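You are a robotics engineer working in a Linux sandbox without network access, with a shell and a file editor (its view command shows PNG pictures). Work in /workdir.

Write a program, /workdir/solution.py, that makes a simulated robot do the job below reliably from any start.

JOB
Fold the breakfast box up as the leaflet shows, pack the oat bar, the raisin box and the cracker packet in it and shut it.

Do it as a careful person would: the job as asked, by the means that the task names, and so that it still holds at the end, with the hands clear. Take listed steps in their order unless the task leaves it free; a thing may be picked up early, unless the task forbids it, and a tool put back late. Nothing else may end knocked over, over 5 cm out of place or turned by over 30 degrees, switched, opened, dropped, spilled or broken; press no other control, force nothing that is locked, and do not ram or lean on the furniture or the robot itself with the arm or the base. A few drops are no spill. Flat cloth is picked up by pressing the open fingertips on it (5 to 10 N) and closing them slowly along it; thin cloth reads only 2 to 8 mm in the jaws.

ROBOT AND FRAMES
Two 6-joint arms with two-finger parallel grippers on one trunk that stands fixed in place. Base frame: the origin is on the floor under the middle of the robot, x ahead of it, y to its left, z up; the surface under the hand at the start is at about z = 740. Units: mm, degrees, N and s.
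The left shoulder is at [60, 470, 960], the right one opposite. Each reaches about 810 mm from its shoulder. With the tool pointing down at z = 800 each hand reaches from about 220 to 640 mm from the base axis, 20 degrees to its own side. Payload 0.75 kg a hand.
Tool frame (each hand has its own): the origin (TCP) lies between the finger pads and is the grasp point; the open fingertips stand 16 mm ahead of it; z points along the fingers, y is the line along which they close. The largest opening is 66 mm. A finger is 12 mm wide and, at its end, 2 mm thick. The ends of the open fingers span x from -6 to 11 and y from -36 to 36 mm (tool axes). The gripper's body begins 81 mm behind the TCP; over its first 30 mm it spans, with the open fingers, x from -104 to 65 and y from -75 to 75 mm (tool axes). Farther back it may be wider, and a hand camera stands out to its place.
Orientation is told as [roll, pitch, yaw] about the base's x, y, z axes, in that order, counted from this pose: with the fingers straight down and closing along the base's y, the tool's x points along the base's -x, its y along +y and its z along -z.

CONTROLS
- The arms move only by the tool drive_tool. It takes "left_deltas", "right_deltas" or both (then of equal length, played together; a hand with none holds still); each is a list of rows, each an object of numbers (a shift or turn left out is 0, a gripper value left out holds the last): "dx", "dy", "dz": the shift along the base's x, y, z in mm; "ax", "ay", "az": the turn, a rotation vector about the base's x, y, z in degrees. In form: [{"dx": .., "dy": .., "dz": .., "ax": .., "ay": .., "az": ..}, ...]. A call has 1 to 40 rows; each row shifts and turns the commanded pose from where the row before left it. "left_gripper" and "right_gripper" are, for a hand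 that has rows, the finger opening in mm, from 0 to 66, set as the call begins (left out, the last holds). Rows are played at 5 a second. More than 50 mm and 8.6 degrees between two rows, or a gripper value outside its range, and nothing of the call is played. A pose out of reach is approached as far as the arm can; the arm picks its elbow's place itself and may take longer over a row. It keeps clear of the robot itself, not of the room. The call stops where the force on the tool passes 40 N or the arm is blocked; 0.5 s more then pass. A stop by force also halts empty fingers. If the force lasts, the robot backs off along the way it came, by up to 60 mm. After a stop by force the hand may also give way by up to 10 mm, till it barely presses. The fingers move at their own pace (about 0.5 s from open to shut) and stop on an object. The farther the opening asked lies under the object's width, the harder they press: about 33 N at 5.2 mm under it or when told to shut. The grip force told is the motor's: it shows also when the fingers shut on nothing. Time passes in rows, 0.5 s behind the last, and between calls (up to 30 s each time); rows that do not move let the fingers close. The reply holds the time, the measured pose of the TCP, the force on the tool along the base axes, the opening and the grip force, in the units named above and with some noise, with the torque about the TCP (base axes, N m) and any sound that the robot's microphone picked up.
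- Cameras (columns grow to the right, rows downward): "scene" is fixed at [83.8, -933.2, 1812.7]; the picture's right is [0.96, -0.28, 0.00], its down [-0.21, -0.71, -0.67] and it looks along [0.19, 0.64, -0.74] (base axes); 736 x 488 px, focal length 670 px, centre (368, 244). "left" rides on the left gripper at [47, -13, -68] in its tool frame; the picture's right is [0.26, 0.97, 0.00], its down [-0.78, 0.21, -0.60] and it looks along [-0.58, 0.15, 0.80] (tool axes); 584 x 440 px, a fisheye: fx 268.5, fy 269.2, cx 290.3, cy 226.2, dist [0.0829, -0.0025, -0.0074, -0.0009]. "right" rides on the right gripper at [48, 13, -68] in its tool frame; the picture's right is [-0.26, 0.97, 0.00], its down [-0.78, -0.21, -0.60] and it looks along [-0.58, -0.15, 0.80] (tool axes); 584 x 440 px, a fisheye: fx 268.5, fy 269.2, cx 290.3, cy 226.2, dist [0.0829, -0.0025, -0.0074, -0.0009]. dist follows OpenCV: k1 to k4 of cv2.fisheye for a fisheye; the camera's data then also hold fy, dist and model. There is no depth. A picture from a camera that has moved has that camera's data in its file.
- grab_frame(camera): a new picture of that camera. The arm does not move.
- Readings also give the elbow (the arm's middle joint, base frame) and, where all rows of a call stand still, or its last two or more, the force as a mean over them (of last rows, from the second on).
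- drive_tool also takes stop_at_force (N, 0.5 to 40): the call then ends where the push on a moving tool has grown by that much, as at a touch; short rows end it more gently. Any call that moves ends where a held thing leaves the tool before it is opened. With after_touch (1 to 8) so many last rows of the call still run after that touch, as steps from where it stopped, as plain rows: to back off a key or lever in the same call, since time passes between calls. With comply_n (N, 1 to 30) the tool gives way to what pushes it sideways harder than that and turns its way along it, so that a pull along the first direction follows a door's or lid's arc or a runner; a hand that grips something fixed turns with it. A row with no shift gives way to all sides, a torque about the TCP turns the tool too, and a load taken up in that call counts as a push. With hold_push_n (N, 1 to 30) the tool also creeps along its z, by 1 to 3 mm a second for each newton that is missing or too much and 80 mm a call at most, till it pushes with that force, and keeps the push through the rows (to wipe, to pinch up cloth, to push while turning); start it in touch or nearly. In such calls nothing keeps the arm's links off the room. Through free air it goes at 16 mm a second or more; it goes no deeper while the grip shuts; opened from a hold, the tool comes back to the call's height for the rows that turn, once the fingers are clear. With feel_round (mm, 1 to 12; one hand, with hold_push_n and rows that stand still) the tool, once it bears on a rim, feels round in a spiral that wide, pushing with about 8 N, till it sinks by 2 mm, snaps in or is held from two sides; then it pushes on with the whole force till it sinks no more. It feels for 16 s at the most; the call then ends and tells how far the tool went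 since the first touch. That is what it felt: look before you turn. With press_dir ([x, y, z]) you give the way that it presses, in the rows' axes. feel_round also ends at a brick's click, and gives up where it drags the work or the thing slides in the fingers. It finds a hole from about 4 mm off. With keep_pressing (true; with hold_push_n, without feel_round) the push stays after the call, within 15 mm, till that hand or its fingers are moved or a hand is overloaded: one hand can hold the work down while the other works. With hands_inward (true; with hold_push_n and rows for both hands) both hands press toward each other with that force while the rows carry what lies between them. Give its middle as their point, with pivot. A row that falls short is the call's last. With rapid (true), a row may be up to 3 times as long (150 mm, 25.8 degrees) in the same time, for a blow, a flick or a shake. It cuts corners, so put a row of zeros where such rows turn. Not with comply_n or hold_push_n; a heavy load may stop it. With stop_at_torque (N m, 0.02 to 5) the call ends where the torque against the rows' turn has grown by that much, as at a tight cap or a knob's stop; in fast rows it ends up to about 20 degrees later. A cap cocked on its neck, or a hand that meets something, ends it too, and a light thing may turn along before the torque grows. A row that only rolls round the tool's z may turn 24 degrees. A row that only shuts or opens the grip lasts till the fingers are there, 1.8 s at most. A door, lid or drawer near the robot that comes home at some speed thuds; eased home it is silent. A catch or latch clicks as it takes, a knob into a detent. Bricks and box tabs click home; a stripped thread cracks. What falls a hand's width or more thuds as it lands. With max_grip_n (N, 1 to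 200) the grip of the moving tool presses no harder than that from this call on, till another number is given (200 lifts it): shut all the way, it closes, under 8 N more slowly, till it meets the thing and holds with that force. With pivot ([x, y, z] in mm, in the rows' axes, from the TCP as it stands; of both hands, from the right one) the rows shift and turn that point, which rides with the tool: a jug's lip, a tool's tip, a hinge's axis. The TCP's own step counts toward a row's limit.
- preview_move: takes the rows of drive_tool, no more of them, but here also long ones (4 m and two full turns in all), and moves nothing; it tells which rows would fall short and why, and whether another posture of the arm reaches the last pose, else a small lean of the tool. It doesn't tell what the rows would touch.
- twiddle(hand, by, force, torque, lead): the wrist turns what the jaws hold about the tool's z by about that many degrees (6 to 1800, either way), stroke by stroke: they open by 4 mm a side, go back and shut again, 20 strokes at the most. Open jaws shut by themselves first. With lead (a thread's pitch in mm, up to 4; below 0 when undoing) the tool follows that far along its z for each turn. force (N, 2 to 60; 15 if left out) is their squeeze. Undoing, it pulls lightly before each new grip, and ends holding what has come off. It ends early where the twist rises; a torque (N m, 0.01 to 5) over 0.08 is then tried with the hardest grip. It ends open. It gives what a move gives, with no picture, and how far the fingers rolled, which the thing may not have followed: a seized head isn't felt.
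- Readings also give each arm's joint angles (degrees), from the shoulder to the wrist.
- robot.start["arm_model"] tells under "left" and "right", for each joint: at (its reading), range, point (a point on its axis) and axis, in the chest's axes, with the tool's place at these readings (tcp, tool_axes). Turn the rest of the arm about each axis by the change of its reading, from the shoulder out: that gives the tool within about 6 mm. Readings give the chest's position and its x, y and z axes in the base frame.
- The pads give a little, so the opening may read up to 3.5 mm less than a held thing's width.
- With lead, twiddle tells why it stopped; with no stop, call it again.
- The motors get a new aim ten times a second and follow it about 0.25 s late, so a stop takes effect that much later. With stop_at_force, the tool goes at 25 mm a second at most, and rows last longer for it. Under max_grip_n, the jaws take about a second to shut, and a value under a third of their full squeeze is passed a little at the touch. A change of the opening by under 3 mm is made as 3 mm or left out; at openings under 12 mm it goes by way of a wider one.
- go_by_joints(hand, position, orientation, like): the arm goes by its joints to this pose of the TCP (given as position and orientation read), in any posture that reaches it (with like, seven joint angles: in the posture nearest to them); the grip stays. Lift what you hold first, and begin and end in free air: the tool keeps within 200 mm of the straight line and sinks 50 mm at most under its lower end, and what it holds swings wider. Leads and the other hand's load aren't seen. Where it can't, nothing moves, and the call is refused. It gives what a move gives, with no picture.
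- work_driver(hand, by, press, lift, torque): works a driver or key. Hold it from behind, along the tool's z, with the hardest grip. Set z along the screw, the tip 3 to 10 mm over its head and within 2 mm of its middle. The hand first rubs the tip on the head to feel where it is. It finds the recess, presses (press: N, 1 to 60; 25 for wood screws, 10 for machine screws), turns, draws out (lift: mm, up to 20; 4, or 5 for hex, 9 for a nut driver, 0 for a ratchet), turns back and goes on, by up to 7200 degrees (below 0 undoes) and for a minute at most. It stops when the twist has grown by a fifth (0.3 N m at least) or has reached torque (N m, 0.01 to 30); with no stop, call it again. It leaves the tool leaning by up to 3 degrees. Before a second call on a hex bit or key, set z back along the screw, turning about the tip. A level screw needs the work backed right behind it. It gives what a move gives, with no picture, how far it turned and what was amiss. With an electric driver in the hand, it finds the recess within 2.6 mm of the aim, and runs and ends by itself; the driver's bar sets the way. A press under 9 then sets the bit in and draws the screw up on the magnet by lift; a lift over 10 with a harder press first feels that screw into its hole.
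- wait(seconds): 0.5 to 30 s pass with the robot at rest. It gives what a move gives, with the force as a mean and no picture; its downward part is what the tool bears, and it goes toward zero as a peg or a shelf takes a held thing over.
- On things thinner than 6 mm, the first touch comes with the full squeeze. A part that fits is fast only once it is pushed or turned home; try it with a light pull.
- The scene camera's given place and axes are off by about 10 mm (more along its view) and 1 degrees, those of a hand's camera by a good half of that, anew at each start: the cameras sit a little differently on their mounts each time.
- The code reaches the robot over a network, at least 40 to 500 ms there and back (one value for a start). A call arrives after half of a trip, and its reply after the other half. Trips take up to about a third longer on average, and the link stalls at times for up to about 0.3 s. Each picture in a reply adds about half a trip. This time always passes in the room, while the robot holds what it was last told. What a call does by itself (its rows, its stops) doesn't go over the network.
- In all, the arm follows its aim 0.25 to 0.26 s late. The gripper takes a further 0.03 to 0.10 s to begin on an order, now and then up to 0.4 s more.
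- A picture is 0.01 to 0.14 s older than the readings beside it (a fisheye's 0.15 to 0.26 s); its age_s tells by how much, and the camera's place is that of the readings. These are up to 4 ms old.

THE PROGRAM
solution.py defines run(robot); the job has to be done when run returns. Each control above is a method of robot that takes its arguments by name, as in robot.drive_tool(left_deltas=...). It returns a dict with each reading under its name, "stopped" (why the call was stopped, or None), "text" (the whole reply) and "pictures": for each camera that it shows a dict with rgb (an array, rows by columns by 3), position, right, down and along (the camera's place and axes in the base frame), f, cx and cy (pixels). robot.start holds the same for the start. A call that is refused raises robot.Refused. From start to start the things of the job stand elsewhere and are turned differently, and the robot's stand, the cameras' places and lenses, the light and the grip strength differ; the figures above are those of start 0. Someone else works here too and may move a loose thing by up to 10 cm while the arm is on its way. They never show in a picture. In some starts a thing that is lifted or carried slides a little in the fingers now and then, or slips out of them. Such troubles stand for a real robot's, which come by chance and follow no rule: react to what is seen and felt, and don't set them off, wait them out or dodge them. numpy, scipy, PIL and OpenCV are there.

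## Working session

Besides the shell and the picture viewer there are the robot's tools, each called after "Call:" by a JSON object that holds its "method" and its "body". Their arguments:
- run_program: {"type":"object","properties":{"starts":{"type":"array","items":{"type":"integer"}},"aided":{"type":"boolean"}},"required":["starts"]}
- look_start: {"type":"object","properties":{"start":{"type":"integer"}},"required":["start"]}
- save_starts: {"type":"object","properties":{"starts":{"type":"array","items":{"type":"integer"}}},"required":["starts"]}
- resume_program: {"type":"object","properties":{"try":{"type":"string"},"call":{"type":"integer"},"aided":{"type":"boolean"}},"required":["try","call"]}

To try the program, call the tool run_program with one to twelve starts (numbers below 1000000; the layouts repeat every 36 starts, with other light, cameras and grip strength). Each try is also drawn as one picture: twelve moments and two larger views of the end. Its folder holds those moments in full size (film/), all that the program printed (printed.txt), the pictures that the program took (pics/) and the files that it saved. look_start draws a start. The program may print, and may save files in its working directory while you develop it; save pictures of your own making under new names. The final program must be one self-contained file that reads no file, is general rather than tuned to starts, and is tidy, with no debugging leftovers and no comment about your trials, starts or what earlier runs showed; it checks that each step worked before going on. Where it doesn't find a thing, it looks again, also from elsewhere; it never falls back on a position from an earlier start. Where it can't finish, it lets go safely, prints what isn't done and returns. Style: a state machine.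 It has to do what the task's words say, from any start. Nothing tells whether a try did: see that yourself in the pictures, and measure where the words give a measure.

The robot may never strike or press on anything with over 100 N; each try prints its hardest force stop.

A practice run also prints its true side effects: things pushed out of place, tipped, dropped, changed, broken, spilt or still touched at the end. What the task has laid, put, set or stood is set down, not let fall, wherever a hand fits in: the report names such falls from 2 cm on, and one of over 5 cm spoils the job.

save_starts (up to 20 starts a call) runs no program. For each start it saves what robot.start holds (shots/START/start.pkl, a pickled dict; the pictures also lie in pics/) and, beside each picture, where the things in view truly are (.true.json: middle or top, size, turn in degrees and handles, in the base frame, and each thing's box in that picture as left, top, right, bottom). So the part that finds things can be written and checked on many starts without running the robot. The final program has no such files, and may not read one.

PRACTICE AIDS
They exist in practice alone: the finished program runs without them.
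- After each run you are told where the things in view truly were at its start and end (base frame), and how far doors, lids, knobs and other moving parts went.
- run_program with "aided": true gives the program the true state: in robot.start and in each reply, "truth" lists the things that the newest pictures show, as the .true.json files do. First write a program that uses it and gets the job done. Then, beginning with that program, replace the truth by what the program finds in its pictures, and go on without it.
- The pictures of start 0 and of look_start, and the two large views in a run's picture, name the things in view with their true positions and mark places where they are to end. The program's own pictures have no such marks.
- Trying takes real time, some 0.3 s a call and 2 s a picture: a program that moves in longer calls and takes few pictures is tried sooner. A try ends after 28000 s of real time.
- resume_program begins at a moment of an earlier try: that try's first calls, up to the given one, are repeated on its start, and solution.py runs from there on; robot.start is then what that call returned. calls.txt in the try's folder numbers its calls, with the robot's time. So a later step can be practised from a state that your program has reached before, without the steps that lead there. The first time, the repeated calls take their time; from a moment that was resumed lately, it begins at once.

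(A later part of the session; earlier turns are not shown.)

```bash
cd /workdir; cat $(ls -d runs/* | tail -1)/printed.txt | grep -v '^left_\|^chest' | head -58
```

```text
go 2.3 [328.8, -49.3, 796.9] [0.9, -0.5, 0.1] [0.4, 2.1, 2.9] [1.07, 1.91, 2.78] 0.0 None
zero 3.7 [328.6, -49.5, 796.6] [0.8, -0.5, 0.1] [0.6, 1.0, 3.0] [0.52, 1.61, 3.26] 0.0 None
zero 5.1 [328.2, -49.7, 796.1] [0.8, -0.5, 0.1] [0.9, 2.0, 2.4] [0.55, 1.13, 2.91] 0.0 None
zero 6.5 [328.2, -49.9, 795.8] [0.7, -0.5, 0.1] [-0.6, 1.1, 3.4] [0.35, 0.99, 3.01] 0.0 None
x1 7.8 [328.4, -50.3, 795.2] [0.7, -0.4, 0.1] [-0.7, -2.9, 3.0] [-1.66, -1.99, 2.5] 0.0 None
x1 9.2 [329.2, -51.1, 794.0] [0.5, -0.3, 0.1] [-4.3, -7.6, 0.7] [-4.23, -6.42, 1.77] 0.0 None
x1 10.6 [329.8, -51.6, 794.0] [0.5, -0.3, 0.1] [-3.1, -4.7, 1.6] [-3.71, -5.02, 1.8] 0.0 None
x1 12.0 [330.0, -52.1, 794.2] [0.4, -0.3, 0.1] [-6.2, -7.4, 1.4] [-5.9, -8.59, 1.81] 0.0 None
x1 13.4 [332.0, -52.2, 794.0] [0.4, -0.3, 0.1] [-5.6, -8.4, 0.7] [-6.3, -8.9, 1.61] 0.0 None
x1 14.7 [332.2, -52.0, 794.0] [0.4, -0.3, 0.1] [-6.0, -7.8, 2.4] [-5.66, -8.03, 1.17] 0.0 None
x-1 16.1 [332.4, -52.5, 793.2] [0.4, -0.2, 0.1] [-5.3, -7.9, 1.2] [-5.62, -8.34, 1.75] 0.0 None
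x-1 17.5 [332.5, -52.3, 793.2] [0.4, -0.2, 0.1] [-3.3, -5.4, 1.6] [-3.89, -5.5, 1.38] 0.0 None
x-1 18.9 [332.4, -52.3, 793.1] [0.4, -0.2, 0.1] [0.4, 0.1, 1.1] [0.14, 0.26, 1.14] 0.0 None
x-1 20.3 [332.4, -52.3, 792.9] [0.4, -0.2, 0.1] [2.1, 2.2, 1.2] [2.24, 2.6, 0.93] 0.0 None
x-1 21.7 [331.5, -51.6, 792.7] [0.4, -0.3, 0.1] [3.2, 4.1, 1.4] [3.05, 4.41, 0.82] 0.0 None
x-1 23.0 [330.0, -52.6, 791.2] [0.3, -0.1, 0.1] [2.8, 4.8, -0.6] [3.63, 5.11, -0.1] 0.0 None
x-1 24.4 [329.8, -52.9, 790.7] [0.2, -0.1, 0.1] [4.5, 6.9, 0.1] [3.76, 5.7, -0.09] 0.0 None
x-1 25.8 [328.3, -52.0, 790.4] [0.2, -0.1, 0.2] [3.2, 4.7, -0.3] [3.71, 5.14, -0.35] 0.0 None
z 27.4 [329.0, -50.5, 777.2] [0.8, -0.5, 0.1] [0.9, 2.6, 3.0] [1.31, 1.61, 3.11] 0.0 None
z-2 28.7 [328.7, -50.8, 774.9] [0.8, -0.5, 0.1] [0.8, 1.9, 2.6] [1.22, 1.72, 2.86] 0.0 None
z-2 30.1 [328.4, -51.0, 773.4] [0.8, -0.5, 0.1] [0.6, 2.6, 2.9] [1.51, 1.64, 3.32] 0.0 None
z-2 31.5 [328.2, -51.7, 770.1] [0.6, -0.4, 0.1] [-0.1, -1.2, 2.2] [-0.44, -0.96, 3.0] 0.0 None
z-2 32.9 [328.0, -51.4, 767.9] [0.6, -0.4, 0.1] [-0.5, -1.9, 3.2] [-0.44, -1.33, 3.06] 0.0 None
z-2 34.2 [328.0, -51.8, 765.9] [0.6, -0.3, 0.1] [-0.8, -1.4, 2.7] [-0.99, -1.86, 3.18] 0.0 None
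z-2 35.6 [328.3, -51.2, 765.0] [0.7, -0.4, 0.1] [1.0, 0.5, 2.7] [0.41, 0.13, 2.85] 0.0 None
z-2 37.0 [327.9, -51.4, 762.3] [0.7, -0.4, 0.1] [-0.3, 0.2, 3.3] [0.26, 0.35, 3.13] 0.0 None
z-2 38.4 [328.1, -51.3, 760.9] [0.7, -0.5, 0.1] [0.4, 1.0, 3.3] [0.56, 0.72, 3.03] 0.0 None
z-2 39.8 [327.9, -51.2, 758.7] [0.7, -0.4, 0.1] [0.4, -1.0, 5.6] [0.79, 0.03, 4.37] 0.0 None
z-2 41.1 [328.0, -51.1, 758.7] [0.8, -0.5, 0.1] [-0.2, -2.2, 9.4] [-0.69, -1.64, 8.86] 0.0 None
z-2 42.5 [328.0, -51.1, 758.6] [0.8, -0.5, 0.1] [-0.9, -3.6, 10.9] [-1.59, -2.85, 11.32] 0.0 None
z-2 43.9 [328.1, -51.0, 758.6] [0.8, -0.5, 0.1] [-3.0, -4.4, 13.5] [-2.45, -4.82, 14.11] 0.0 None
zero 45.3 [328.2, -50.9, 758.6] [0.8, -0.5, 0.1] [-1.7, -4.1, 15.0] [-2.64, -4.74, 14.43] 0.0 None
zero 46.7 [328.2, -50.8, 758.6] [0.8, -0.5, 0.1] [-2.3, -4.6, 15.7] [-2.5, -4.17, 13.97] 0.0 None
zero 48.1 [328.2, -50.8, 758.6] [0.9, -0.5, 0.1] [-2.8, -3.9, 13.4] [-2.31, -4.87, 14.48] 0.0 None
wait 51.9 [328.3, -50.7, 758.6] [0.9, -0.5, 0.1] [-2.7, -4.7, 14.0] [-2.34, -4.33, 14.08] 0.0 None
y5 53.7 [329.7, -48.1, 758.5] [0.9, -0.6, 0.1] [-7.1, -13.3, 15.7] [-6.96, -12.91, 16.02] 0.0 None
[[336.0, -19.0, 741.0]]
y5 55.1 [331.5, -44.2, 758.5] [1.0, -0.6, 0.1] [-7.0, -13.0, 16.2] [-6.5, -12.77, 16.37] 0.0 None
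[[338.0, -15.0, 741.0]]
y5 56.5 [332.8, -40.0, 758.7] [0.9, -0.6, -0.1] [-5.4, -13.4, 15.7] [-5.8, -12.95, 15.4] 0.0 None
[[340.0, -11.0, 741.0]]
y5 57.8 [334.1, -35.4, 758.8] [0.9, -0.7, -0.2] [-4.9, -13.4, 13.9] [-5.86, -12.85, 13.92] 0.0 None
[[341.0, -7.0, 741.0]]
z3 59.2 [334.1, -35.3, 758.8] [0.8, -0.6, -0.2] [-4.6, -11.5, 9.8] [-4.86, -11.75, 10.04] 0.0 None
z3 60.6 [334.1, -35.2, 758.9] [0.8, -0.6, -0.3] [-2.8, -9.8, 6.0] [-3.55, -9.27, 6.74] 0.0 None
z3 62.0 [334.0, -35.2, 758.9] [0.7, -0.6, -0.3] [1.0, -2.7, 3.0] [0.79, -2.19, 3.21] 0.0 None
z3 63.4 [327.0, -33.1, 758.7] [0.2, -0.3, 0.3] [-2.4, -4.9, 0.6] [-2.53, -4.39, 0.97] 0.0 None
z3 64.7 [326.4, -34.1, 758.8] [0.0, -0.1, 0.3] [0.1, 0.6, -1.4] [0.13, -0.07, -1.08] 0.0 None
z3 66.1 [325.9, -34.9, 759.1] [-0.2, 0.0, 0.3] [1.6, 1.5, -2.4] [1.21, 1.33, -2.8] 0.0 None
z20 67.5 [324.1, -37.8, 772.2] [-1.0, 0.5, 0.3] [1.2, 0.9, -5.2] [1.06, 1.07, -5.75] 0.0 None
stop 70.5 [325.9, -34.5, 758.9] [-0.1, 0.0, 0.3] [-0.7, 0.6, -2.2] None 0.0 stopped in row 11 (right hand): the force on the tool changed by as much as was asked; the commanded pose now lies on the row's line, as far along as the tool got
time_s: 70.5
right_position: [325.9, -34.5, 758.9]
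right_orientation: [-0.1, 0.0, 0.3]
right_wrist_force: [-0.7, 0.6, -2.2]
right_ft_torque: [0.14, -0.14, 0.03]
right_width: 0.0
right_gripper_force: 15.2
```

```bash
cd /workdir; pip list 2>/dev/null | head -20; mkdir -p dev; cat > dev/geo.py <<'EOF'
import numpy as np
import cv2
from scipy.spatial.transform import Rotation

TABLE = 740.0
CARD = 3.0
X, Y, Z = np.eye(3)
TOOL_DOWN = np.diag([-1.0, 1.0, -1.0])


# ---------------------------------------------------------------- geometry

def rot(axis, degrees):
    """Rotation matrix about an axis."""
    return cv2.Rodrigues(unit(axis) * np.radians(degrees))[0]


def expm(vector):
    """Rotation matrix of a rotation vector in degrees."""
    return cv2.Rodrigues(np.radians(np.asarray(vector, float)))[0]


def logm(matrix):
    """Rotation vector, in degrees, of a rotation matrix."""
    return Rotation.from_matrix(matrix).as_rotvec(degrees=True)


def unit(vector):
    vector = np.asarray(vector, float)
    return vector / np.linalg.norm(vector)


def pose(rotation=np.eye(3), position=(0, 0, 0)):
    matrix = np.eye(4)
    matrix[:3, :3] = rotation
    matrix[:3, 3] = position
    return matrix


def inverse(matrix):
    return pose(matrix[:3, :3].T, -matrix[:3, :3].T @ matrix[:3, 3])


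def apply(matrix, points):
    return np.asarray(points, float) @ matrix[:3, :3].T + matrix[:3, 3]


def twist(six):
    """Pose of a shift (mm) and a rotation vector (degrees)."""
    return pose(expm(six[3:]), six[:3])


def turn_about(point, axis, degrees):
    rotation = rot(axis, degrees)
    return pose(rotation, np.asarray(point, float) - rotation @ point)


def on_table(x, y, yaw):
    return pose(rot(Z, yaw), (x, y, TABLE))


def wrap(degrees, period=360.0):
    return (degrees + period / 2) % period - period / 2


# ---------------------------------------------------------------- arm

UPPER = np.array([60.0, 0.0, 300.0])
FOREARM = 300.0
HAND = 199.8
SIDE = {"left": -1.0, "right": 1.0}
JOINT_RANGE = np.array([[-175, 175], [-104, 70], [2, 178], [-175, 175], [-105, 126], [-175, 175]], float)


def shoulder(hand):
    return np.array([60.0, -470.0 * SIDE[hand], 960.0])


def arm_frames(hand, q):
    """Points and axes of the six joints, and the tool's pose."""
    s = SIDE[hand]
    r0 = rot(Z, s * q[0])
    r1 = r0 @ rot(Y, q[1])
    elbow = shoulder(hand) + r1 @ UPPER
    r2 = r1 @ rot(Y, q[2])
    wrist = elbow + r2[:, 2] * FOREARM
    r3 = r2 @ rot(Z, s * q[3])
    r4 = r3 @ rot(Y, q[4])
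    r5 = r4 @ rot(Z, s * q[5])
    points = np.array([shoulder(hand), shoulder(hand), elbow, wrist, wrist, wrist])
    axes = np.array([s * Z, r0[:, 1], r1[:, 1], s * r2[:, 2], r3[:, 1], s * r4[:, 2]])
    return points, axes, pose(r5, wrist + r5[:, 2] * HAND)


def forward(hand, q):
    return arm_frames(hand, q)[2]


def joints_for(hand, tool, near=None):
    """Joint angles that give a tool pose (elbow up), or None out of reach."""
    s = SIDE[hand]
    wrist = tool[:3, 3] - HAND * tool[:3, 2] - shoulder(hand)
    q0 = np.degrees(np.arctan2(wrist[1], wrist[0]))
    out, upper = np.hypot(wrist[0], wrist[1]), np.linalg.norm(UPPER)
    span = np.hypot(out, wrist[2])
    if span > upper + FOREARM - 0.5:
        return None
    bend = np.degrees(np.arccos((span ** 2 - upper ** 2 - FOREARM ** 2) / (2 * upper * FOREARM)))
    lift = np.degrees(np.arccos((span ** 2 + upper ** 2 - FOREARM ** 2) / (2 * upper * span)))
    offset = np.degrees(np.arctan2(UPPER[0], UPPER[2]))
    q1 = np.degrees(np.arctan2(out, wrist[2])) - lift - offset
    q2 = bend + offset
    m = (rot(Z, q0) @ rot(Y, q1 + q2)).T @ tool[:3, :3]
    q4 = np.degrees(np.arccos(np.clip(m[2, 2], -1, 1)))
    q3 = np.degrees(np.arctan2(m[1, 2], m[0, 2]))
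    q5 = np.degrees(np.arctan2(m[2, 1], -m[2, 0]))
    options = [np.array([s * q0, q1, q2, s * q3, q4, s * q5]),
               np.array([s * q0, q1, q2, wrap(s * q3 + 180), -q4, wrap(s * q5 + 180)])]
    if near is None:
        return options[0]
    for q in options:
        q[3:] = near[3:] + wrap(q[3:] - near[3:])
    return min(options, key=lambda q: np.abs(q - near).sum())


def joint_margin(q):
    if q is None:
        return -99.0
    return float(min((q - JOINT_RANGE[:, 0]).min(), (JOINT_RANGE[:, 1] - q).min()))


# ---------------------------------------------------------------- cameras

class Picture:
    """A picture with its lens and the camera pose that came with it."""

    def __init__(self, data):
        self.rgb = np.asarray(data["rgb"])
        axes = np.array([data["right"], data["down"], data["along"]], float).T
        self.told = pose(Rotation.from_matrix(axes).as_matrix(), data["position"])
        self.focal = np.array([data["f"], data.get("fy", data["f"])], float)
        self.centre = np.array([data["cx"], data["cy"]], float)
        self.dist = data["dist"] if data.get("model") == "fisheye" else None
        self.size = np.array(self.rgb.shape[1::-1])
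        smooth = cv2.GaussianBlur(self.rgb.astype(np.float32), (0, 0), 0.8)
        self.light = smooth.mean(2)
        self.brown = np.log((smooth[..., 0] + 8) / (smooth[..., 2] + 8))

    def project(self, points):
        """Pixels of points given in the camera's frame."""
        if self.dist is None:
            return points[..., :2] / np.maximum(points[..., 2:], 1.0) * self.focal + self.centre
        radius = np.hypot(points[..., 0], points[..., 1]) + 1e-9
        angle = np.minimum(np.arctan2(radius, points[..., 2]), 1.5)
        k, a2 = self.dist, angle ** 2
        bent = angle * (1 + a2 * (k[0] + a2 * (k[1] + a2 * (k[2] + a2 * k[3]))))
        return points[..., :2] * (bent / radius)[..., None] * self.focal + self.centre

    def rays(self, pixels):
        """Unit rays, in the camera's frame, through pixels."""
        flat = (np.asarray(pixels, float) - self.centre) / self.focal
        if self.dist is None:
            rays = np.concatenate([flat, np.ones_like(flat[..., :1])], -1)
            return rays / np.linalg.norm(rays, axis=-1, keepdims=True)
        bent = np.linalg.norm(flat, axis=-1) + 1e-9
        angle, k = bent.copy(), self.dist
        for _ in range(8):
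            a2 = angle ** 2
            angle = bent / (1 + a2 * (k[0] + a2 * (k[1] + a2 * (k[2] + a2 * k[3]))))
        return np.concatenate([flat * (np.sin(angle) / bent)[..., None], np.cos(angle)[..., None]], -1)

    def sample(self, image, pixels, outside=0.0):
        pixels = pixels.astype(np.float32)
        return cv2.remap(image, pixels[..., 0], pixels[..., 1], cv2.INTER_LINEAR,
                         borderMode=cv2.BORDER_CONSTANT, borderValue=outside)


# ---------------------------------------------------------------- the box
# Box frame: origin under the middle of the floor, y toward the front wall, z up.

def mirrored(half):
    return half + [(-x, y) for x, y in reversed(half)]


def box_panels():
    """name: (parent, point on the crease, crease axis, outline in the flat blank)."""
    panels = {
        "floor": (None, (0, 0), X, mirrored([(96.5, -101.6), (96.5, 101.6)])),
        "front": ("floor", (0, 101.6), X, mirrored([(96.5, 101.6), (96.5, 149.7)])),
        "top": ("front", (0, 149.7), X, mirrored([(93.5, 149.7), (93.5, 156.2)])),
        "inner": ("top", (0, 156.2), X, mirrored([(93.0, 156.2), (91.5, 201.5), (70, 201.5), (69, 203.8),
                                                  (37, 203.8), (36, 201.5)])),
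        "back": ("floor", (0, -101.6), -X, mirrored([(95.0, -149.7), (95.0, -101.6)])),
        "lid": ("back", (0, -149.7), -X, mirrored([(91.7, -343.2), (91.7, -149.7)])),
        "tuck": ("lid", (0, -343.2), -X, mirrored([(74.5, -383.0), (86.0, -343.2)])),
    }
    for tag, s in (("+", 1), ("-", -1)):
        def side(points):
            return [(s * x, y) for x, y in points][::s]
        panels["side" + tag] = ("floor", (s * 96.5, 0), -s * Y,
                                side([(96.5, -98.2), (144.8, -98.2), (144.8, 98.2), (96.5, 98.2)]))
        panels["fear" + tag] = ("side" + tag, (0, 98.2), X,
                                side([(99.0, 98.2), (143.3, 98.2), (143.3, 136), (133, 156.4), (99.0, 156.4)]))
        panels["bear" + tag] = ("side" + tag, (0, -98.2), -X,
                                side([(99.0, -152.4), (133, -152.4), (143.3, -133), (143.3, -98.2), (99.0, -98.2)]))
        panels["wing" + tag] = ("lid", (s * 91.7, 0), -s * Y,
                                side([(91.7, -335.5), (129.3, -322), (129.3, -199), (119.5, -179), (108, -165.5),
                                      (91.7, -156)]))
    return panels


PANELS = box_panels()


def panel_poses(angles):
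    """Pose of each panel: from the flat blank to the box frame."""
    poses = {}
    for name, (parent, point, axis, _) in PANELS.items():
        if parent is None:
            poses[name] = np.eye(4)
        elif angles.get(name, 0.0) == 0.0:
            poses[name] = poses[parent]
        else:
            poses[name] = poses[parent] @ turn_about(np.r_[point, CARD / 2], axis, angles[name])
    return poses
EOF
cat > dev/util.py <<'EOF'
import json,pickle,glob,sys
from geo import *
def loadpic(f):
    d=json.load(open(f[:-4]+'.json')); d['rgb']=cv2.imread(f)[...,::-1]
    return Picture(d)
def truth(i):
    T={}
    for c in ['scene','left','right']:
        for x in json.load(open(f'/workdir/shots/{i}/pics/000_{c}.true.json'))['things']: T[x['name']]=x
    return T
def lastrun(k=1): return sorted(glob.glob('/workdir/runs/*'))[-k]
def tile(ims,cols,out='/workdir/pics/m.png'):
    h=max(i.shape[0] for i in ims); w=max(i.shape[1] for i in ims)
    rows=(len(ims)+cols-1)//cols
    M=np.zeros((rows*h,cols*w,3),np.uint8)
    for k,im in enumerate(ims):
        M[k//cols*h:k//cols*h+im.shape[0],k%cols*w:k%cols*w+im.shape[1]]=im
    cv2.imwrite(out,M)
EOF
cd dev; python3 -c "
from util import *
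for i in [0,1,2]:
  s=pickle.load(open(f'../shots/{i}/start.pkl','rb'))
  for h in ['left','right']:
    m=s['arm_model'][h]; q=np.delete(m['at'],2); T=forward(h,q)
    print(T[:3,3].round(1),np.array(m['tcp'])+[0,0,960],logm(T[:3,:3]@np.array(m['tool_axes'])).round(2),(joints_for(h,T)-q).round(3))
    P=Picture(s['pictures'][h]); print((inverse(T)@P.told).round(3)[:3].tolist(),P.focal,P.centre,P.dist)
print(forward('right',[33.3,45.8,59.3,14.8,100.2,32.0]).round(2), Rotation.from_euler('xyz',[-1,29.2,.3],degrees=True).as_matrix()@TOOL_DOWN)
"
```

```text
[ 313.5  163.9 1050.2] [ 313.3  164.3 1050.3] [-0.    0.05 -0.05] [-0. -0.  0.  0.  0. -0.]
[[0.256, -0.776, -0.576, 47.009], [0.967, 0.207, 0.152, -11.716], [0.001, -0.596, 0.803, -69.36]] [268.5 269.2] [290.3 226.2] [ 0.0829 -0.0025 -0.0074 -0.0009]
[341.9 -84.7 969.5] [341.8 -85.  969.8] [0.   0.04 0.04] [ 0.  0. -0.  0.  0.  0.]
[[-0.257, -0.776, -0.576, 47.974], [0.966, -0.205, -0.154, 10.918], [0.001, -0.596, 0.803, -67.202]] [268.5 269.2] [290.3 226.2] [ 0.0829 -0.0025 -0.0074 -0.0009]
[ 395.6  351.1 1050.3] [ 395.2  351.3 1050.3] [-0.    0.05 -0.05] [ 0.  0. -0. -0.  0. -0.]
[[0.257, -0.775, -0.578, 48.662], [0.967, 0.206, 0.153, -12.707], [0.001, -0.598, 0.801, -69.37]] [268.5 269.2] [290.3 226.2] [ 0.0829 -0.0025 -0.0074 -0.0009]
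[350.5 -34.1 983.8] [350.4 -34.4 984.2] [-0.    0.05  0.05] [ 0.  0. -0.  0.  0.  0.]
[[-0.257, -0.774, -0.578, 46.737], [0.966, -0.206, -0.154, 13.265], [-0.0, -0.598, 0.801, -67.523]] [268.5 269.2] [290.3 226.2] [ 0.0829 -0.0025 -0.0074 -0.0009]
[ 338.6   99.  1016.3] [ 338.4   99.3 1016.5] [-0.    0.04 -0.04] [ 0. -0.  0. -0.  0.  0.]
[[0.255, -0.777, -0.576, 47.264], [0.967, 0.205, 0.152, -11.848], [0.0, -0.596, 0.803, -69.173]] [268.5 269.2] [290.3 226.2] [ 0.0829 -0.0025 -0.0074 -0.0009]
[ 357.2 -216.1 1065.5] [ 357.  -216.4 1065.6] [0.01 0.05 0.05] [ 0.  0.  0. -0. -0. -0.]
[[-0.258, -0.776, -0.576, 47.755], [0.966, -0.207, -0.155, 11.007], [0.001, -0.596, 0.803, -67.187]] [268.5 269.2] [290.3 226.2] [ 0.0829 -0.0025 -0.0074 -0.0009]
[[-8.7000e-01 -2.0000e-02 -4.9000e-01  4.1928e+02]
 [-1.0000e-02  1.0000e+00 -2.0000e-02 -1.7390e+02]
 [ 4.9000e-01 -1.0000e-02 -8.7000e-01  8.7365e+02]
 [ 0.0000e+00  0.0000e+00  0.0000e+00  1.0000e+00]] [[-0.87291011 -0.01374937 -0.48768729]
 [-0.00457059  0.99978941 -0.02000619]
 [ 0.48785966 -0.01523459 -0.87278913]]
```

```bash
cd /workdir; cat > dev/mot.py <<'EOF'
from geo import *
import pickle,time
KEYS=("dx","dy","dz","ax","ay","az")
HANDS=("left","right")
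def tool_pose(r,h):
    return pose(Rotation.from_euler("xyz",r[h+"_orientation"],degrees=True).as_matrix()@TOOL_DOWN,r[h+"_position"])
def rpy(p,r=0,pi=0,y=0):
    return pose(Rotation.from_euler("xyz",[r,pi,y],degrees=True).as_matrix()@TOOL_DOWN,p)
def between(a,b,step=40.,turn=8.):
    d=b[:3,3]-a[:3,3]; w=logm(b[:3,:3]@a[:3,:3].T)
    n=max(1,int(np.ceil(max(np.linalg.norm(d)/step,np.linalg.norm(w)/turn))))
    return [pose(expm(w*k/n)@a[:3,:3],a[:3,3]+d*k/n) for k in range(1,n+1)]
class Rig:
    def __init__(s,robot):
        s.robot=robot; s.r=robot.start; s.log=[]; s.n=0
        s.cmd={h:tool_pose(s.r,h) for h in HANDS}
        s.f=open('log.txt','w'); s.truth={}
        s.note('start',s.r)
    def say(s,*a): print(*a,file=s.f,flush=True)
    def note(s,kind,r):
        for t in r.get('truth',[]): s.truth[t['name']]=t
        s.log.append(dict(kind=kind,n=s.n,cmd={h:s.cmd[h].copy() for h in HANDS},r={k:v for k,v in r.items() if k!='text'}))
    def save(s): pickle.dump(s.log,open('log.pkl','wb'))
    def at(s,h): return tool_pose(s.r,h)
    def q(s,h): return np.delete(s.r[h+'_joint angles'],2)
    def play(s,paths,grip={},rest=0,**kw):
        n=max(len(p) for p in paths.values())+rest
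        for a in range(0,n,40):
            args=dict(kw)
            for h,p in paths.items():
                rows=[]
                for k in range(a,min(n,a+40)):
                    T=p[k] if k<len(p) else s.cmd[h]
                    v=np.r_[T[:3,3]-s.cmd[h][:3,3],logm(T[:3,:3]@s.cmd[h][:3,:3].T)]
                    rows.append(dict(zip(KEYS,map(float,v.round(4))))); s.cmd[h]=T
                args[h+'_deltas']=rows
                if h in grip: args[h+'_gripper']=grip[h]
            s.r=s.robot.drive_tool(**args); s.n+=1; s.note('move',s.r)
            if s.r['stopped']:
                s.say('STOP',s.r['stopped'])
                for h in paths: s.cmd[h]=s.at(h)
                break
        return s.r
    def go(s,goals,grip={},rest=0,step=40.,turn=8.,**kw):
        return s.play({h:between(s.cmd[h],T,step,turn) for h,T in goals.items()},grip,rest,**kw)
    def look(s,c):
        f=s.robot.grab_frame(camera=c); s.n+=1; s.note('pic',f)
        return Picture(f['pictures'][c])
EOF
cat > solution.py <<'EOF'
import sys; sys.path.insert(0,'/workdir/dev')
from mot import *
def run(robot):
    g=Rig(robot)
    rng=np.random.default_rng(1)
    b=np.array(g.truth['breakfast box']['centre'])
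    park={'left':rpy([300,430,1000]),'right':rpy([300,-430,1000])}
    g.go(park,rest=2); g.look('scene')
    for h in HANDS:
        M=inverse(tool_pose(robot.start,h))@Picture(robot.start['pictures'][h]).told
        k=0
        while k<16:
            T=rpy([b[0]+rng.uniform(-80,120),b[1]+rng.uniform(-170,170),rng.uniform(810,900)],rng.uniform(-45,45),rng.uniform(-40,45),rng.uniform(-120,120))
            q=g.q(h); ok=True
            for P in between(g.cmd[h],T):
                q2=joints_for(h,P,q)
                if joint_margin(q2)<4 or np.abs(q2-q).max()>25 or (P[:3,3]-200*P[:3,2])[0]<200 or (P[:3,3]-200*P[:3,2])[0]>520 or P[2,2]>-0.55: ok=False;break
                q=q2
            if not ok: continue
            C=T@M; hit=C[:3,3]+C[:3,2]*(740-C[2,3])/min(C[2,2],-0.01)
            if np.linalg.norm(hit-b)>90: continue
            g.go({h:T},rest=2,grip={h:66 if k%4 else 0}); g.look(h); k+=1
        T=g.cmd[h].copy(); T[2,3]=950
        g.go({h:T}); g.go({h:park[h]})
    g.save()
EOF
```

```text
(no output)
```

Call:
{"method": "run_program", "body": {"starts": [10,17], "aided": true}}

```text
start 10: the program ran to its end; ended at 130 s after 70 calls; force stops 0; side effects: none; picture: runs/004_start10/film.png
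truly, at the start (base frame, mm): breakfast box middle [335.0, -22.0, 741.0], turned 175.0 degrees; oat bar middle [253.0, 392.0, 750.0], turned -6.0 degrees; breakfast box inside top [335.0, -24.0, 743.0], turned 175.0 degrees; raisin box middle [420.0, 389.0, 749.0], turned 81.0 degrees; cracker packet middle [583.0, 158.0, 750.0], turned 11.0 degrees; breakfast box right side middle [215.0, -12.0, 741.0], turned to 0.0 degrees (shut 90.0, open 0.0); breakfast box back wall middle [324.0, -148.0, 741.0], turned to -0.0 degrees (shut 90.0, open 0.0); breakfast box front wall middle [346.0, 103.0, 741.0], turned to -0.0 degrees (shut 90.0, open 0.0); breakfast box right back ear middle [204.0, -136.0, 741.0], turned to 0.0 degrees (shut 90.0, open 0.0); breakfast box right front ear middle [226.0, 115.0, 741.0], turned to -0.0 degrees (shut 90.0, open 0.0); breakfast box wall top middle [348.0, 130.0, 741.0], turned to -0.0 degrees (shut 90.0, open 0.0); breakfast box left side middle [455.0, -33.0, 741.0], turned to 0.0 degrees (shut 90.0, open 0.0); breakfast box inner wall middle [351.0, 157.0, 741.0], turned to 0.0 degrees (shut 90.0, open 0.0); breakfast box left back ear middle [444.0, -158.0, 741.0], turned to 0.0 degrees (shut 90.0, open 0.0); breakfast box left front ear middle [466.0, 94.0, 741.0], turned to -0.0 degrees (shut 90.0, open 0.0); breakfast box lid middle [313.0, -268.0, 741.0], turned to 0.0 degrees (shut 90.0, open 0.0)
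truly, at the end (base frame, mm): breakfast box middle [335.0, -22.0, 741.0], turned 175.0 degrees; oat bar middle [253.0, 392.0, 750.0], turned -6.0 degrees; breakfast box inside top [335.0, -24.0, 743.0], turned 175.0 degrees; raisin box middle [420.0, 389.0, 749.0], turned 81.0 degrees; cracker packet middle [583.0, 158.0, 750.0], turned 11.0 degrees; breakfast box lid flap middle [303.0, -383.0, 741.0], turned to 0.0 degrees (shut 90.0, open 0.0); breakfast box lid middle [313.0, -268.0, 741.0], turned to 0.0 degrees (shut 90.0, open 0.0); breakfast box left lid wing middle [423.0, -281.0, 741.0], turned to 0.0 degrees (shut 90.0, open 0.0); breakfast box right lid wing middle [202.0, -261.0, 741.0], turned to 0.0 degrees (shut 90.0, open 0.0); breakfast box inner wall middle [351.0, 157.0, 741.0], turned to 0.0 degrees (shut 90.0, open 0.0); breakfast box wall top middle [348.0, 130.0, 741.0], turned to -0.0 degrees (shut 90.0, open 0.0); breakfast box right front ear middle [226.0, 115.0, 741.0], turned to -0.0 degrees (shut 90.0, open 0.0); breakfast box back wall middle [324.0, -148.0, 741.0], turned to -0.0 degrees (shut 90.0, open 0.0); breakfast box front wall middle [346.0, 103.0, 741.0], turned to -0.0 degrees (shut 90.0, open 0.0); breakfast box left back ear middle [444.0, -158.0, 741.0], turned to 0.0 degrees (shut 90.0, open 0.0); breakfast box right back ear middle [204.0, -136.0, 741.0], turned to 0.0 degrees (shut 90.0, open 0.0)
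truly, parts that move: breakfast box right side turns from 90 (shut) to 0 (open) degrees: 0 at the start, 0 to 0 on the way, 0 at the end; breakfast box back wall turns from 90 (shut) to 0 (open) degrees: -0 at the start, -0 to -0 on the way, -0 at the end; breakfast box front wall turns from 90 (shut) to 0 (open) degrees: -0 at the start, -0 to -0 on the way, -0 at the end; breakfast box right back ear turns from 90 (shut) to 0 (open) degrees: 0 at the start, 0 to 0 on the way, 0 at the end; breakfast box right front ear turns from 90 (shut) to 0 (open) degrees: -0 at the start, -0 to -0 on the way, -0 at the end; breakfast box wall top turns from 90 (shut) to 0 (open) degrees: -0 at the start, -0 to -0 on the way, -0 at the end; breakfast box left side turns from 90 (shut) to 0 (open) degrees: 0 at the start, 0 to 0 on the way, 0 at the end; breakfast box inner wall turns from 90 (shut) to 0 (open) degrees: 0 at the start, 0 to 0 on the way, 0 at the end

start 17: the program ran to its end; ended at 111 s after 70 calls; force stops 0; side effects: none; picture: runs/004_start17/film.png
truly, at the start (base frame, mm): breakfast box middle [351.0, 16.0, 741.0], turned -164.0 degrees; oat bar middle [242.0, 282.0, 750.0], turned 119.0 degrees; breakfast box inside top [351.0, 14.0, 743.0], turned -164.0 degrees; raisin box middle [339.0, 329.0, 749.0], turned -153.0 degrees; cracker packet middle [522.0, 207.0, 750.0], turned -14.0 degrees; breakfast box back wall middle [386.0, -105.0, 741.0], turned to -0.0 degrees (shut 90.0, open 0.0); breakfast box right side middle [235.0, -18.0, 741.0], turned to 0.0 degrees (shut 90.0, open 0.0); breakfast box right back ear middle [271.0, -138.0, 741.0], turned to 0.0 degrees (shut 90.0, open 0.0); breakfast box left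 side middle [467.0, 50.0, 741.0], turned to 0.0 degrees (shut 90.0, open 0.0); breakfast box left back ear middle [502.0, -71.0, 741.0], turned to 0.0 degrees (shut 90.0, open 0.0); breakfast box front wall middle [315.0, 136.0, 741.0], turned to -0.0 degrees (shut 90.0, open 0.0); breakfast box wall top middle [308.0, 163.0, 741.0], turned to 0.0 degrees (shut 90.0, open 0.0); breakfast box right front ear middle [199.0, 104.0, 741.0], turned to -0.0 degrees (shut 90.0, open 0.0); breakfast box lid middle [420.0, -221.0, 741.0], turned to 0.0 degrees (shut 90.0, open 0.0); breakfast box left front ear middle [431.0, 172.0, 741.0], turned to -0.0 degrees (shut 90.0, open 0.0); breakfast box inner wall middle [300.0, 188.0, 741.0], turned to 0.0 degrees (shut 90.0, open 0.0)
truly, at the end (base frame, mm): breakfast box middle [351.0, 16.0, 741.0], turned -164.0 degrees; oat bar middle [242.0, 282.0, 750.0], turned 119.0 degrees; breakfast box inside top [351.0, 14.0, 743.0], turned -164.0 degrees; raisin box middle [339.0, 329.0, 749.0], turned -153.0 degrees; cracker packet middle [522.0, 207.0, 750.0], turned -14.0 degrees; breakfast box right lid wing middle [315.0, -255.0, 741.0], turned to 0.0 degrees (shut 90.0, open 0.0); breakfast box lid flap middle [453.0, -332.0, 741.0], turned to 0.0 degrees (shut 90.0, open 0.0); breakfast box lid middle [420.0, -221.0, 741.0], turned to 0.0 degrees (shut 90.0, open 0.0); breakfast box inner wall middle [300.0, 188.0, 741.0], turned to 0.0 degrees (shut 90.0, open 0.0); breakfast box wall top middle [308.0, 163.0, 741.0], turned to 0.0 degrees (shut 90.0, open 0.0); breakfast box right back ear middle [271.0, -138.0, 741.0], turned to 0.0 degrees (shut 90.0, open 0.0); breakfast box left front ear middle [431.0, 172.0,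 741.0], turned to -0.0 degrees (shut 90.0, open 0.0); breakfast box front wall middle [315.0, 136.0, 741.0], turned to -0.0 degrees (shut 90.0, open 0.0); breakfast box left lid wing middle [528.0, -193.0, 741.0], turned to 0.0 degrees (shut 90.0, open 0.0); breakfast box back wall middle [386.0, -105.0, 741.0], turned to -0.0 degrees (shut 90.0, open 0.0); breakfast box right front ear middle [199.0, 104.0, 741.0], turned to -0.0 degrees (shut 90.0, open 0.0)
truly, parts that move: breakfast box back wall turns from 90 (shut) to 0 (open) degrees: -0 at the start, -0 to -0 on the way, -0 at the end; breakfast box right side turns from 90 (shut) to 0 (open) degrees: 0 at the start, 0 to 0 on the way, 0 at the end; breakfast box right back ear turns from 90 (shut) to 0 (open) degrees: 0 at the start, 0 to 0 on the way, 0 at the end; breakfast box left side turns from 90 (shut) to 0 (open) degrees: 0 at the start, 0 to 0 on the way, 0 at the end; breakfast box left back ear turns from 90 (shut) to 0 (open) degrees: 0 at the start, 0 to 0 on the way, 0 at the end; breakfast box front wall turns from 90 (shut) to 0 (open) degrees: -0 at the start, -0 to -0 on the way, -0 at the end; breakfast box wall top turns from 90 (shut) to 0 (open) degrees: 0 at the start, 0 to 0 on the way, 0 at the end; breakfast box right front ear turns from 90 (shut) to 0 (open) degrees: -0 at the start, -0 to -0 on the way, -0 at the end
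```

```bash
cd /workdir; cat > dev/vis.py <<'EOF'
from geo import *

NAMES = list(PANELS)


def inside(polygon, points, margin=0.0):
    """Which flat points lie inside a (nearly convex, anticlockwise) outline."""
    hull = HULLS[polygon]
    return ((points[..., None, :2] * hull[:, :2]).sum(-1) < hull[:, 2] + margin).all(-1)


def half_planes(outline):
    corners = cv2.convexHull(np.array(outline, np.float32), clockwise=False)[:, 0].astype(float)
    along = np.roll(corners, -1, 0) - corners
    normals = np.stack([along[:, 1], -along[:, 0]], 1) / np.linalg.norm(along, axis=1)[:, None]
    return np.column_stack([normals, (normals * corners).sum(1)])


HULLS = {name: half_planes(panel[3]) for name, panel in PANELS.items()}


def rim_points(spacing=7.0):
    """Points round each panel: panel index, place in the blank, outward direction, neighbour."""
    rows = []
    for index, name in enumerate(NAMES):
        corners = np.array(PANELS[name][3], float)
        if cv2.contourArea(corners.astype(np.float32), True) < 0:
            corners = corners[::-1]
        for a, b in zip(corners, np.roll(corners, -1, 0)):
            length = np.linalg.norm(b - a)
            out = np.array([b[1] - a[1], a[0] - b[0]]) / length
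            count = int((length - 3) / spacing + 0.5)
            for k in range(count):
                point = a + (b - a) * (1.5 + (length - 3) * (k + 0.5) / count) / length
                joined = [n for n in NAMES if n != name and inside(n, point + 0.6 * out)
                          and (PANELS[n][0] == name or PANELS[name][0] == n)]
                rows.append([index, *point, *out, NAMES.index(joined[0]) if joined else -1])
    rows = np.array(rows)
    zeros = np.zeros(len(rows))
    return (rows[:, 0].astype(int), np.column_stack([rows[:, 1:3], zeros]),
            np.column_stack([rows[:, 3:5], zeros]), rows[:, 5].astype(int))


RIM_PANEL, RIM_POINT, RIM_OUT, RIM_NEXT = rim_points()


def stacked(angles):
    poses = panel_poses(angles)
    return np.array([poses[name] for name in NAMES])


def carry(poses, points):
    return np.einsum("nij,nj->ni", poses[:, :3, :3], points) + poses[:, :3, 3]


def first_hit(poses, eye, targets):
    """Where rays from the eye first meet card, as a share of the way to their targets, and on which panel."""
    share, which = np.full(len(targets), np.inf), np.full(len(targets), -1)
    for index, name in enumerate(NAMES):
        back = inverse(poses[index])
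        start, ends = apply(back, eye), apply(back, targets)
        for face in (0.0, CARD):
            with np.errstate(divide="ignore", invalid="ignore"):
                s = (face - start[2]) / (ends[:, 2] - start[2])
                hit = (s > 0) & (s < share) & inside(name, start + s[:, None] * (ends - start))
            share[hit], which[hit] = s[hit], index
    return share, which


def outline_seen(picture, camera, angles):
    """Visible rim points for a camera pose in the box frame: panel, point, pixel, outward normal, backdrop."""
    poses = stacked(angles)
    eye = camera[:3, 3]
    each = poses[RIM_PANEL]
    place = carry(each, RIM_POINT + Z * CARD / 2)
    out = np.einsum("nij,nj->ni", each[:, :3, :3], RIM_OUT)
    face = each[:, :3, 2]
    to_eye = eye - place
    distance = np.linalg.norm(to_eye, axis=1)
    top_near = (to_eye * face).sum(1) > 0
    cut_seen = (to_eye * out).sum(1) > 0
    points = RIM_POINT + np.outer(top_near != cut_seen, Z * CARD)
    place = carry(each, points)
    to_camera = inverse(camera)
    pixels = picture.project(apply(to_camera, place))
    along = picture.project(apply(to_camera, place + np.cross(face, out))) - pixels
    normals = np.stack([along[:, 1], -along[:, 0]], 1) / (np.linalg.norm(along, axis=1)[:, None] + 1e-9)
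    middle = picture.project(apply(to_camera, carry(each, RIM_POINT - 3 * RIM_OUT + Z * CARD / 2)))
    normals *= np.sign(((pixels - middle) * normals).sum(1))[:, None]
    keep = (pixels > 6).all(1) & (pixels < picture.size - 6).all(1) & (apply(to_camera, place)[:, 2] > 20)
    share, _ = first_hit(poses, eye, place)
    keep &= share > 1 - 4.0 / distance
    backdrop = np.full(len(place), -1)
    for offset in (5.0, 2.0):
        rays = picture.rays(pixels + offset * normals) @ camera[:3, :3].T
        share, which = first_hit(poses, eye, eye + rays * distance[:, None])
        backdrop = np.where(which >= 0, which, backdrop)
        keep &= (which < 0) | (share > 1 + 6.0 / distance)
    return RIM_PANEL[keep], points[keep], pixels[keep], normals[keep], backdrop[keep]


def find_edges(picture, camera, angles, reach):
    """Match the box's outline against the table: panel, point, found pixel, normal."""
    panel, points, pixels, normals, backdrop = outline_seen(picture, camera, angles)
    keep = backdrop < 0
    panel, points, pixels, normals = panel[keep], points[keep], pixels[keep], normals[keep]
    if not len(panel):
        return panel, points, pixels, normals
    steps = np.arange(-reach - 4, reach + 4.01, 0.5)
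    line = pixels[:, None] + steps[None, :, None] * normals[:, None]
    brown = picture.sample(picture.brown, line)
    light = np.log(picture.sample(picture.light, line) + 4)
    lit = cv2.erode(light, np.ones((1, 17))) > np.log(picture.dark + 4)
    kernel = np.array([[1, 1, 1, 1, 1, 0.5, 0, -0.5, -1, -1, -1, -1, -1]], np.float32) / 5.5
    fall = cv2.filter2D(brown, -1, kernel)
    rise = -cv2.filter2D(light, -1, kernel)
    score = np.where(lit & (fall > 0.08), fall + 0.3 * np.clip(rise, -0.2, 0.8), 0)
    score[:, :8] = score[:, -8:] = 0
    best = np.argmax(score * (1 - 0.4 * (steps / (reach + 4)) ** 2), 1).clip(1, len(steps) - 2)
    rows = np.arange(len(best))
    before, peak, after = score[rows, best - 1], score[rows, best], score[rows, best + 1]
    good = (peak > 0.15) & (before > 0) & (after > 0)
    shift = steps[best] + 0.5 * np.clip(0.5 * (before - after) / np.minimum(before - 2 * peak + after, -1e-4), -1, 1)
    return panel[good], points[good], (pixels + shift[:, None] * normals)[good], normals[good]


def edge_errors(picture, camera, angles, edges):
    panel, points, pixels, normals = edges
    seen = picture.project(apply(inverse(camera), carry(stacked(angles)[panel], points)))
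    return ((seen - pixels) * normals).sum(1)


def solve(errors, x, sigma, scale, rounds=3):
    """Robust Gauss-Newton; x is pulled toward zero with the given spreads."""
    sigma = np.asarray(sigma, float)
    for _ in range(rounds):
        now = errors(x)
        slope = np.column_stack([(errors(x + 0.01 * e) - now) / 0.01 for e in np.eye(len(x))])
        step = np.zeros(len(x))
        for _ in range(4):
            weight = 1 / (1 + ((now + slope @ step) / scale) ** 2) / max(scale, 1.5) ** 2
            normal = slope.T @ (slope * weight[:, None]) + np.diag(sigma ** -2.0)
            step = -np.linalg.solve(normal, slope.T @ (weight * now) + x / sigma ** 2)
        x = x + step
    return x, normal


def fit_camera(picture, camera, angles, sigma, reaches=(24, 16, 10, 6, 4, 3)):
    x = np.zeros(6)
    for reach in reaches:
        edges = find_edges(picture, camera @ twist(x), angles, reach)
        x, normal = solve(lambda v: edge_errors(picture, camera @ twist(v), angles, edges), x, sigma, reach / 4, 2)
    return camera @ twist(x), edges, edge_errors(picture, camera @ twist(x), angles, edges), normal


def blank_mask(yaw, cell, size):
    mask = np.zeros((size, size), np.uint8)
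    for panel in PANELS.values():
        corners = (np.array(panel[3]) + (0, 90)) @ rot(Z, yaw)[:2, :2].T / cell + size // 2
        cv2.fillPoly(mask, [np.round(corners[:, ::-1] * 8).astype(np.int32)], 1, shift=3)
    return mask


def search_blank(picture, camera, yaws, cell=6.0):
    """Coarse place of the flat blank on the table, and how well it fits."""
    xs, ys = np.arange(-300, 1000, cell), np.arange(-1000, 700, cell)
    grid = np.stack([*np.meshgrid(xs, ys, indexing="ij"), np.full((len(xs), len(ys)), TABLE)], -1)
    local = apply(inverse(camera), grid)
    pixels = picture.project(local)
    valid = (picture.sample(picture.light, pixels) > picture.dark) & (local[..., 2] > 0)
    brown = picture.sample(picture.brown, pixels)
    best = (-np.inf, None)
    work = valid & (abs(grid[..., 0] - 380) < 200) & (abs(grid[..., 1] + 100) < 500)
    low, high = np.percentile(brown[work], [20, 88])
    image = (np.clip((brown - (low + high) / 2) / (high - low) * 3, -1, 1) * valid).astype(np.float32)
    size = int(680 / cell) | 1
    for yaw in yaws:
        mask = blank_mask(yaw, cell, size)
        ring = cv2.dilate(mask, np.ones((9, 9))) - mask
        band = mask - cv2.erode(mask, np.ones((9, 9)))
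        template = (0.25 * mask + band - 1.0 * ring.astype(float)).astype(np.float32)
        score = cv2.matchTemplate(image, template, cv2.TM_CCORR) / np.abs(template).sum()
        i, j = np.unravel_index(score.argmax(), score.shape)
        if score[i, j] > best[0]:
            middle = np.array([xs[i + size // 2], ys[j + size // 2], 0]) + rot(Z, yaw) @ (0, 90, 0)
            best = (score[i, j], on_table(middle[0], middle[1], yaw))
    return best
EOF
sed -i 's/        self.brown = np.log((smooth\[..., 0\] + 8) \/ (smooth\[..., 2\] + 8))/&\n        self.dark = 0.27 * np.percentile(self.light, 90)/' dev/geo.py
sed -i 's/^from geo import \*/from vis import */' dev/util.py dev/mot.py
cat >> dev/util.py <<'EOF'
def draw(pic,cam,angles,edges=None,scale=1,flip=None):
    im=cv2.resize(pic.rgb[...,::-1].copy(),None,fx=scale,fy=scale,interpolation=cv2.INTER_CUBIC)
    if cam is not None:
        pn,pt,px,nm,bd=outline_seen(pic,cam,angles)
        for p,b in zip(px,bd): cv2.circle(im,tuple(((p+.5)*scale).astype(int)),1,(0,0,255) if b<0 else (255,0,255),-1)
    if edges is not None:
        for p in edges[2]: cv2.circle(im,tuple(((p+.5)*scale).astype(int)),1,(0,255,0),-1)
    if flip or (flip is None and pic.dist is not None): im=im[::-1,::-1].copy()
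    return im
def truebox(T):
    b=T['breakfast box']; a=[];
    # refine yaw from part centres
    ref={'front wall':(0,125.7),'back wall':(0,-125.7),'left side':(120.65,0),'right side':(-120.65,0),'inner wall':(0,180),'left back ear':(120.5,-125.3),'right back ear':(-120.5,-125.3),'left front ear':(120.5,127.3),'right front ear':(-120.5,127.3),'lid':(0,-246.4)}
    A=[(0,0)];B=[b['centre'][:2]]
    for k,v in ref.items():
        if 'breakfast box '+k in T: A.append(v);B.append(T['breakfast box '+k]['centre'][:2])
    A=np.array(A)@[1,1j];B=np.array(B)@[1,1j]
    z=((B-B.mean())*np.conj(A-A.mean())).sum(); z/=abs(z); c=B.mean()-z*A.mean()
    return on_table(c.real,c.imag,np.degrees(np.angle(z)))
def xyyaw(B): return np.array([B[0,3],B[1,3],np.degrees(np.arctan2(B[1,0],B[0,0]))])
np.set_printoptions(precision=1,suppress=True,linewidth=200)
EOF
cd dev; cat > t3.py <<'EOF'
from util import *
import time
out=[];R=[]
for i in range(20):
    pic=loadpic(f'../shots/{i}/pics/000_scene.png'); B=truebox(truth(i))
    t=time.time()
    s,G=search_blank(pic,pic.told,np.arange(-45,46,3))
    C,e,err,N=fit_camera(pic,inverse(G)@pic.told,{},[30,30,30,3,3,3],(14,10,6,4,3))
    D=inverse(pic.told)@B@C
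    print(i,round(s,2),xyyaw(G)-xyyaw(B),len(err),np.median(abs(err)).round(2),D[:3,3],logm(D[:3,:3]),round(time.time()-t,1))
    R.append((pic,C))
pickle.dump([r[1] for r in R],open('scenecams.pkl','wb'))
# averaged top view
s=3;v,u=np.meshgrid(np.arange(230,-410,-1/s),np.arange(160,-160,-1/s));acc=0;w=0
for pic,C in R:
    px=pic.project(apply(inverse(C),np.stack([u,v,u*0+3],-1)))
    im=pic.sample(pic.rgb.astype(np.float32),px); m=cv2.erode((pic.sample(pic.light,px)>pic.dark).astype(np.uint8),np.ones((15,15)))
    acc=acc+im*m[...,None];w=w+m
im=(acc/w[...,None])[...,::-1].astype(np.uint8).copy()
for p,n in zip(RIM_POINT,RIM_NEXT): cv2.circle(im,(int((230-p[1])*s+.5),int((160-p[0])*s+.5)),1,(0,0,255) if n<0 else (255,0,0),-1)
cv2.imwrite('../pics/m.png',im)
EOF
python3 t3.py
```

```text
0 0.52 [ -8.3 -28.8   0.4] 135 0.23 [-15.5  -7.6 -23.1] [1.  0.4 0.6] 0.1
1 0.55 [5.5 8.3 0.2] 140 0.25 [  6.6 -12.9 -28.5] [-0.7 -0.7  1.5] 0.1
2 0.72 [ 1.5 33.5 -0.4] 217 0.18 [ 18.7   4.7 -19.3] [ 0.8  0.2 -0.5] 0.1
3 0.87 [30.9 39.9 -2.4] 227 0.37 [ -4.5  10.3 -20.4] [-1.  -0.5 -0.3] 0.1
4 0.75 [-10.   16.2  -1.1] 170 0.22 [14.8 19.5  6.3] [0.6 0.2 0.1] 0.1
5 0.6 [12.2 16.   0.1] 171 0.33 [ 21.6  10.6 -18.6] [-0.5 -1.  -0.6] 0.1
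6 0.71 [-15.1   9.3  -0.4] 194 0.17 [ 12.2  -8.3 -12.7] [ 0.5 -0.7 -0. ] 0.1
7 0.82 [-9.3 -5.2 -1. ] 212 0.35 [ 4.9  8.  -4.4] [ 0.7  0.1 -0.4] 0.1
8 0.65 [ 10.5 -19.2   0.6] 182 0.25 [ 4.1 -5.9  2.8] [-1.  -0.1 -0.3] 0.1
9 0.62 [ 25.4 -65.9  -0.2] 151 0.27 [ 8.6 -5.8  7.3] [-1.8 -0.5 -0.1] 0.1
10 0.65 [ -1.5 -12.1  -0.9] 181 0.33 [ -2.6   2.2 -13.1] [ 1.   0.4 -0. ] 0.1
11 0.5 [-12.5  20.3   0.5] 117 0.23 [ -7.8  -5.4 -19.6] [-0.4  0.9  1.1] 0.1
12 0.74 [-7.9 -0.9  0.4] 196 0.26 [ -2.5  -0.8 -13. ] [ 0.4  0.3 -0.2] 0.1
13 0.81 [ 4.2 16.6 -0.8] 226 0.34 [-3.1 11.6 10.4] [-0.1  0.2 -0.4] 0.1
14 0.85 [ 3.2 13.1 -1. ] 203 0.35 [1.8 2.  2.3] [-0.4  0.1  0.2] 0.1
15 0.68 [-12.3  -9.2   0.3] 162 0.22 [-1.1  1.9 -2.8] [ 0.7  0.3 -0. ] 0.1
16 0.81 [-12.9 -13.7   1.9] 226 0.32 [-2.1  8.7 -0.2] [ 1.2 -0.1  0.8] 0.1
17 0.6 [29.3 41.9  1.6] 150 0.17 [ -5.2  -0.5 -15.9] [-1.2  0.9  1.3] 0.1
18 0.87 [-1.  14.  -1.8] 229 0.39 [ 2.7 -3.2 -4.8] [-0.5  0.4 -0.3] 0.1
19 0.63 [14.2  8.5  0.8] 136 0.21 [ 7.4 11.6 18.6] [ 0.1 -0.6  0.6] 0.1
```

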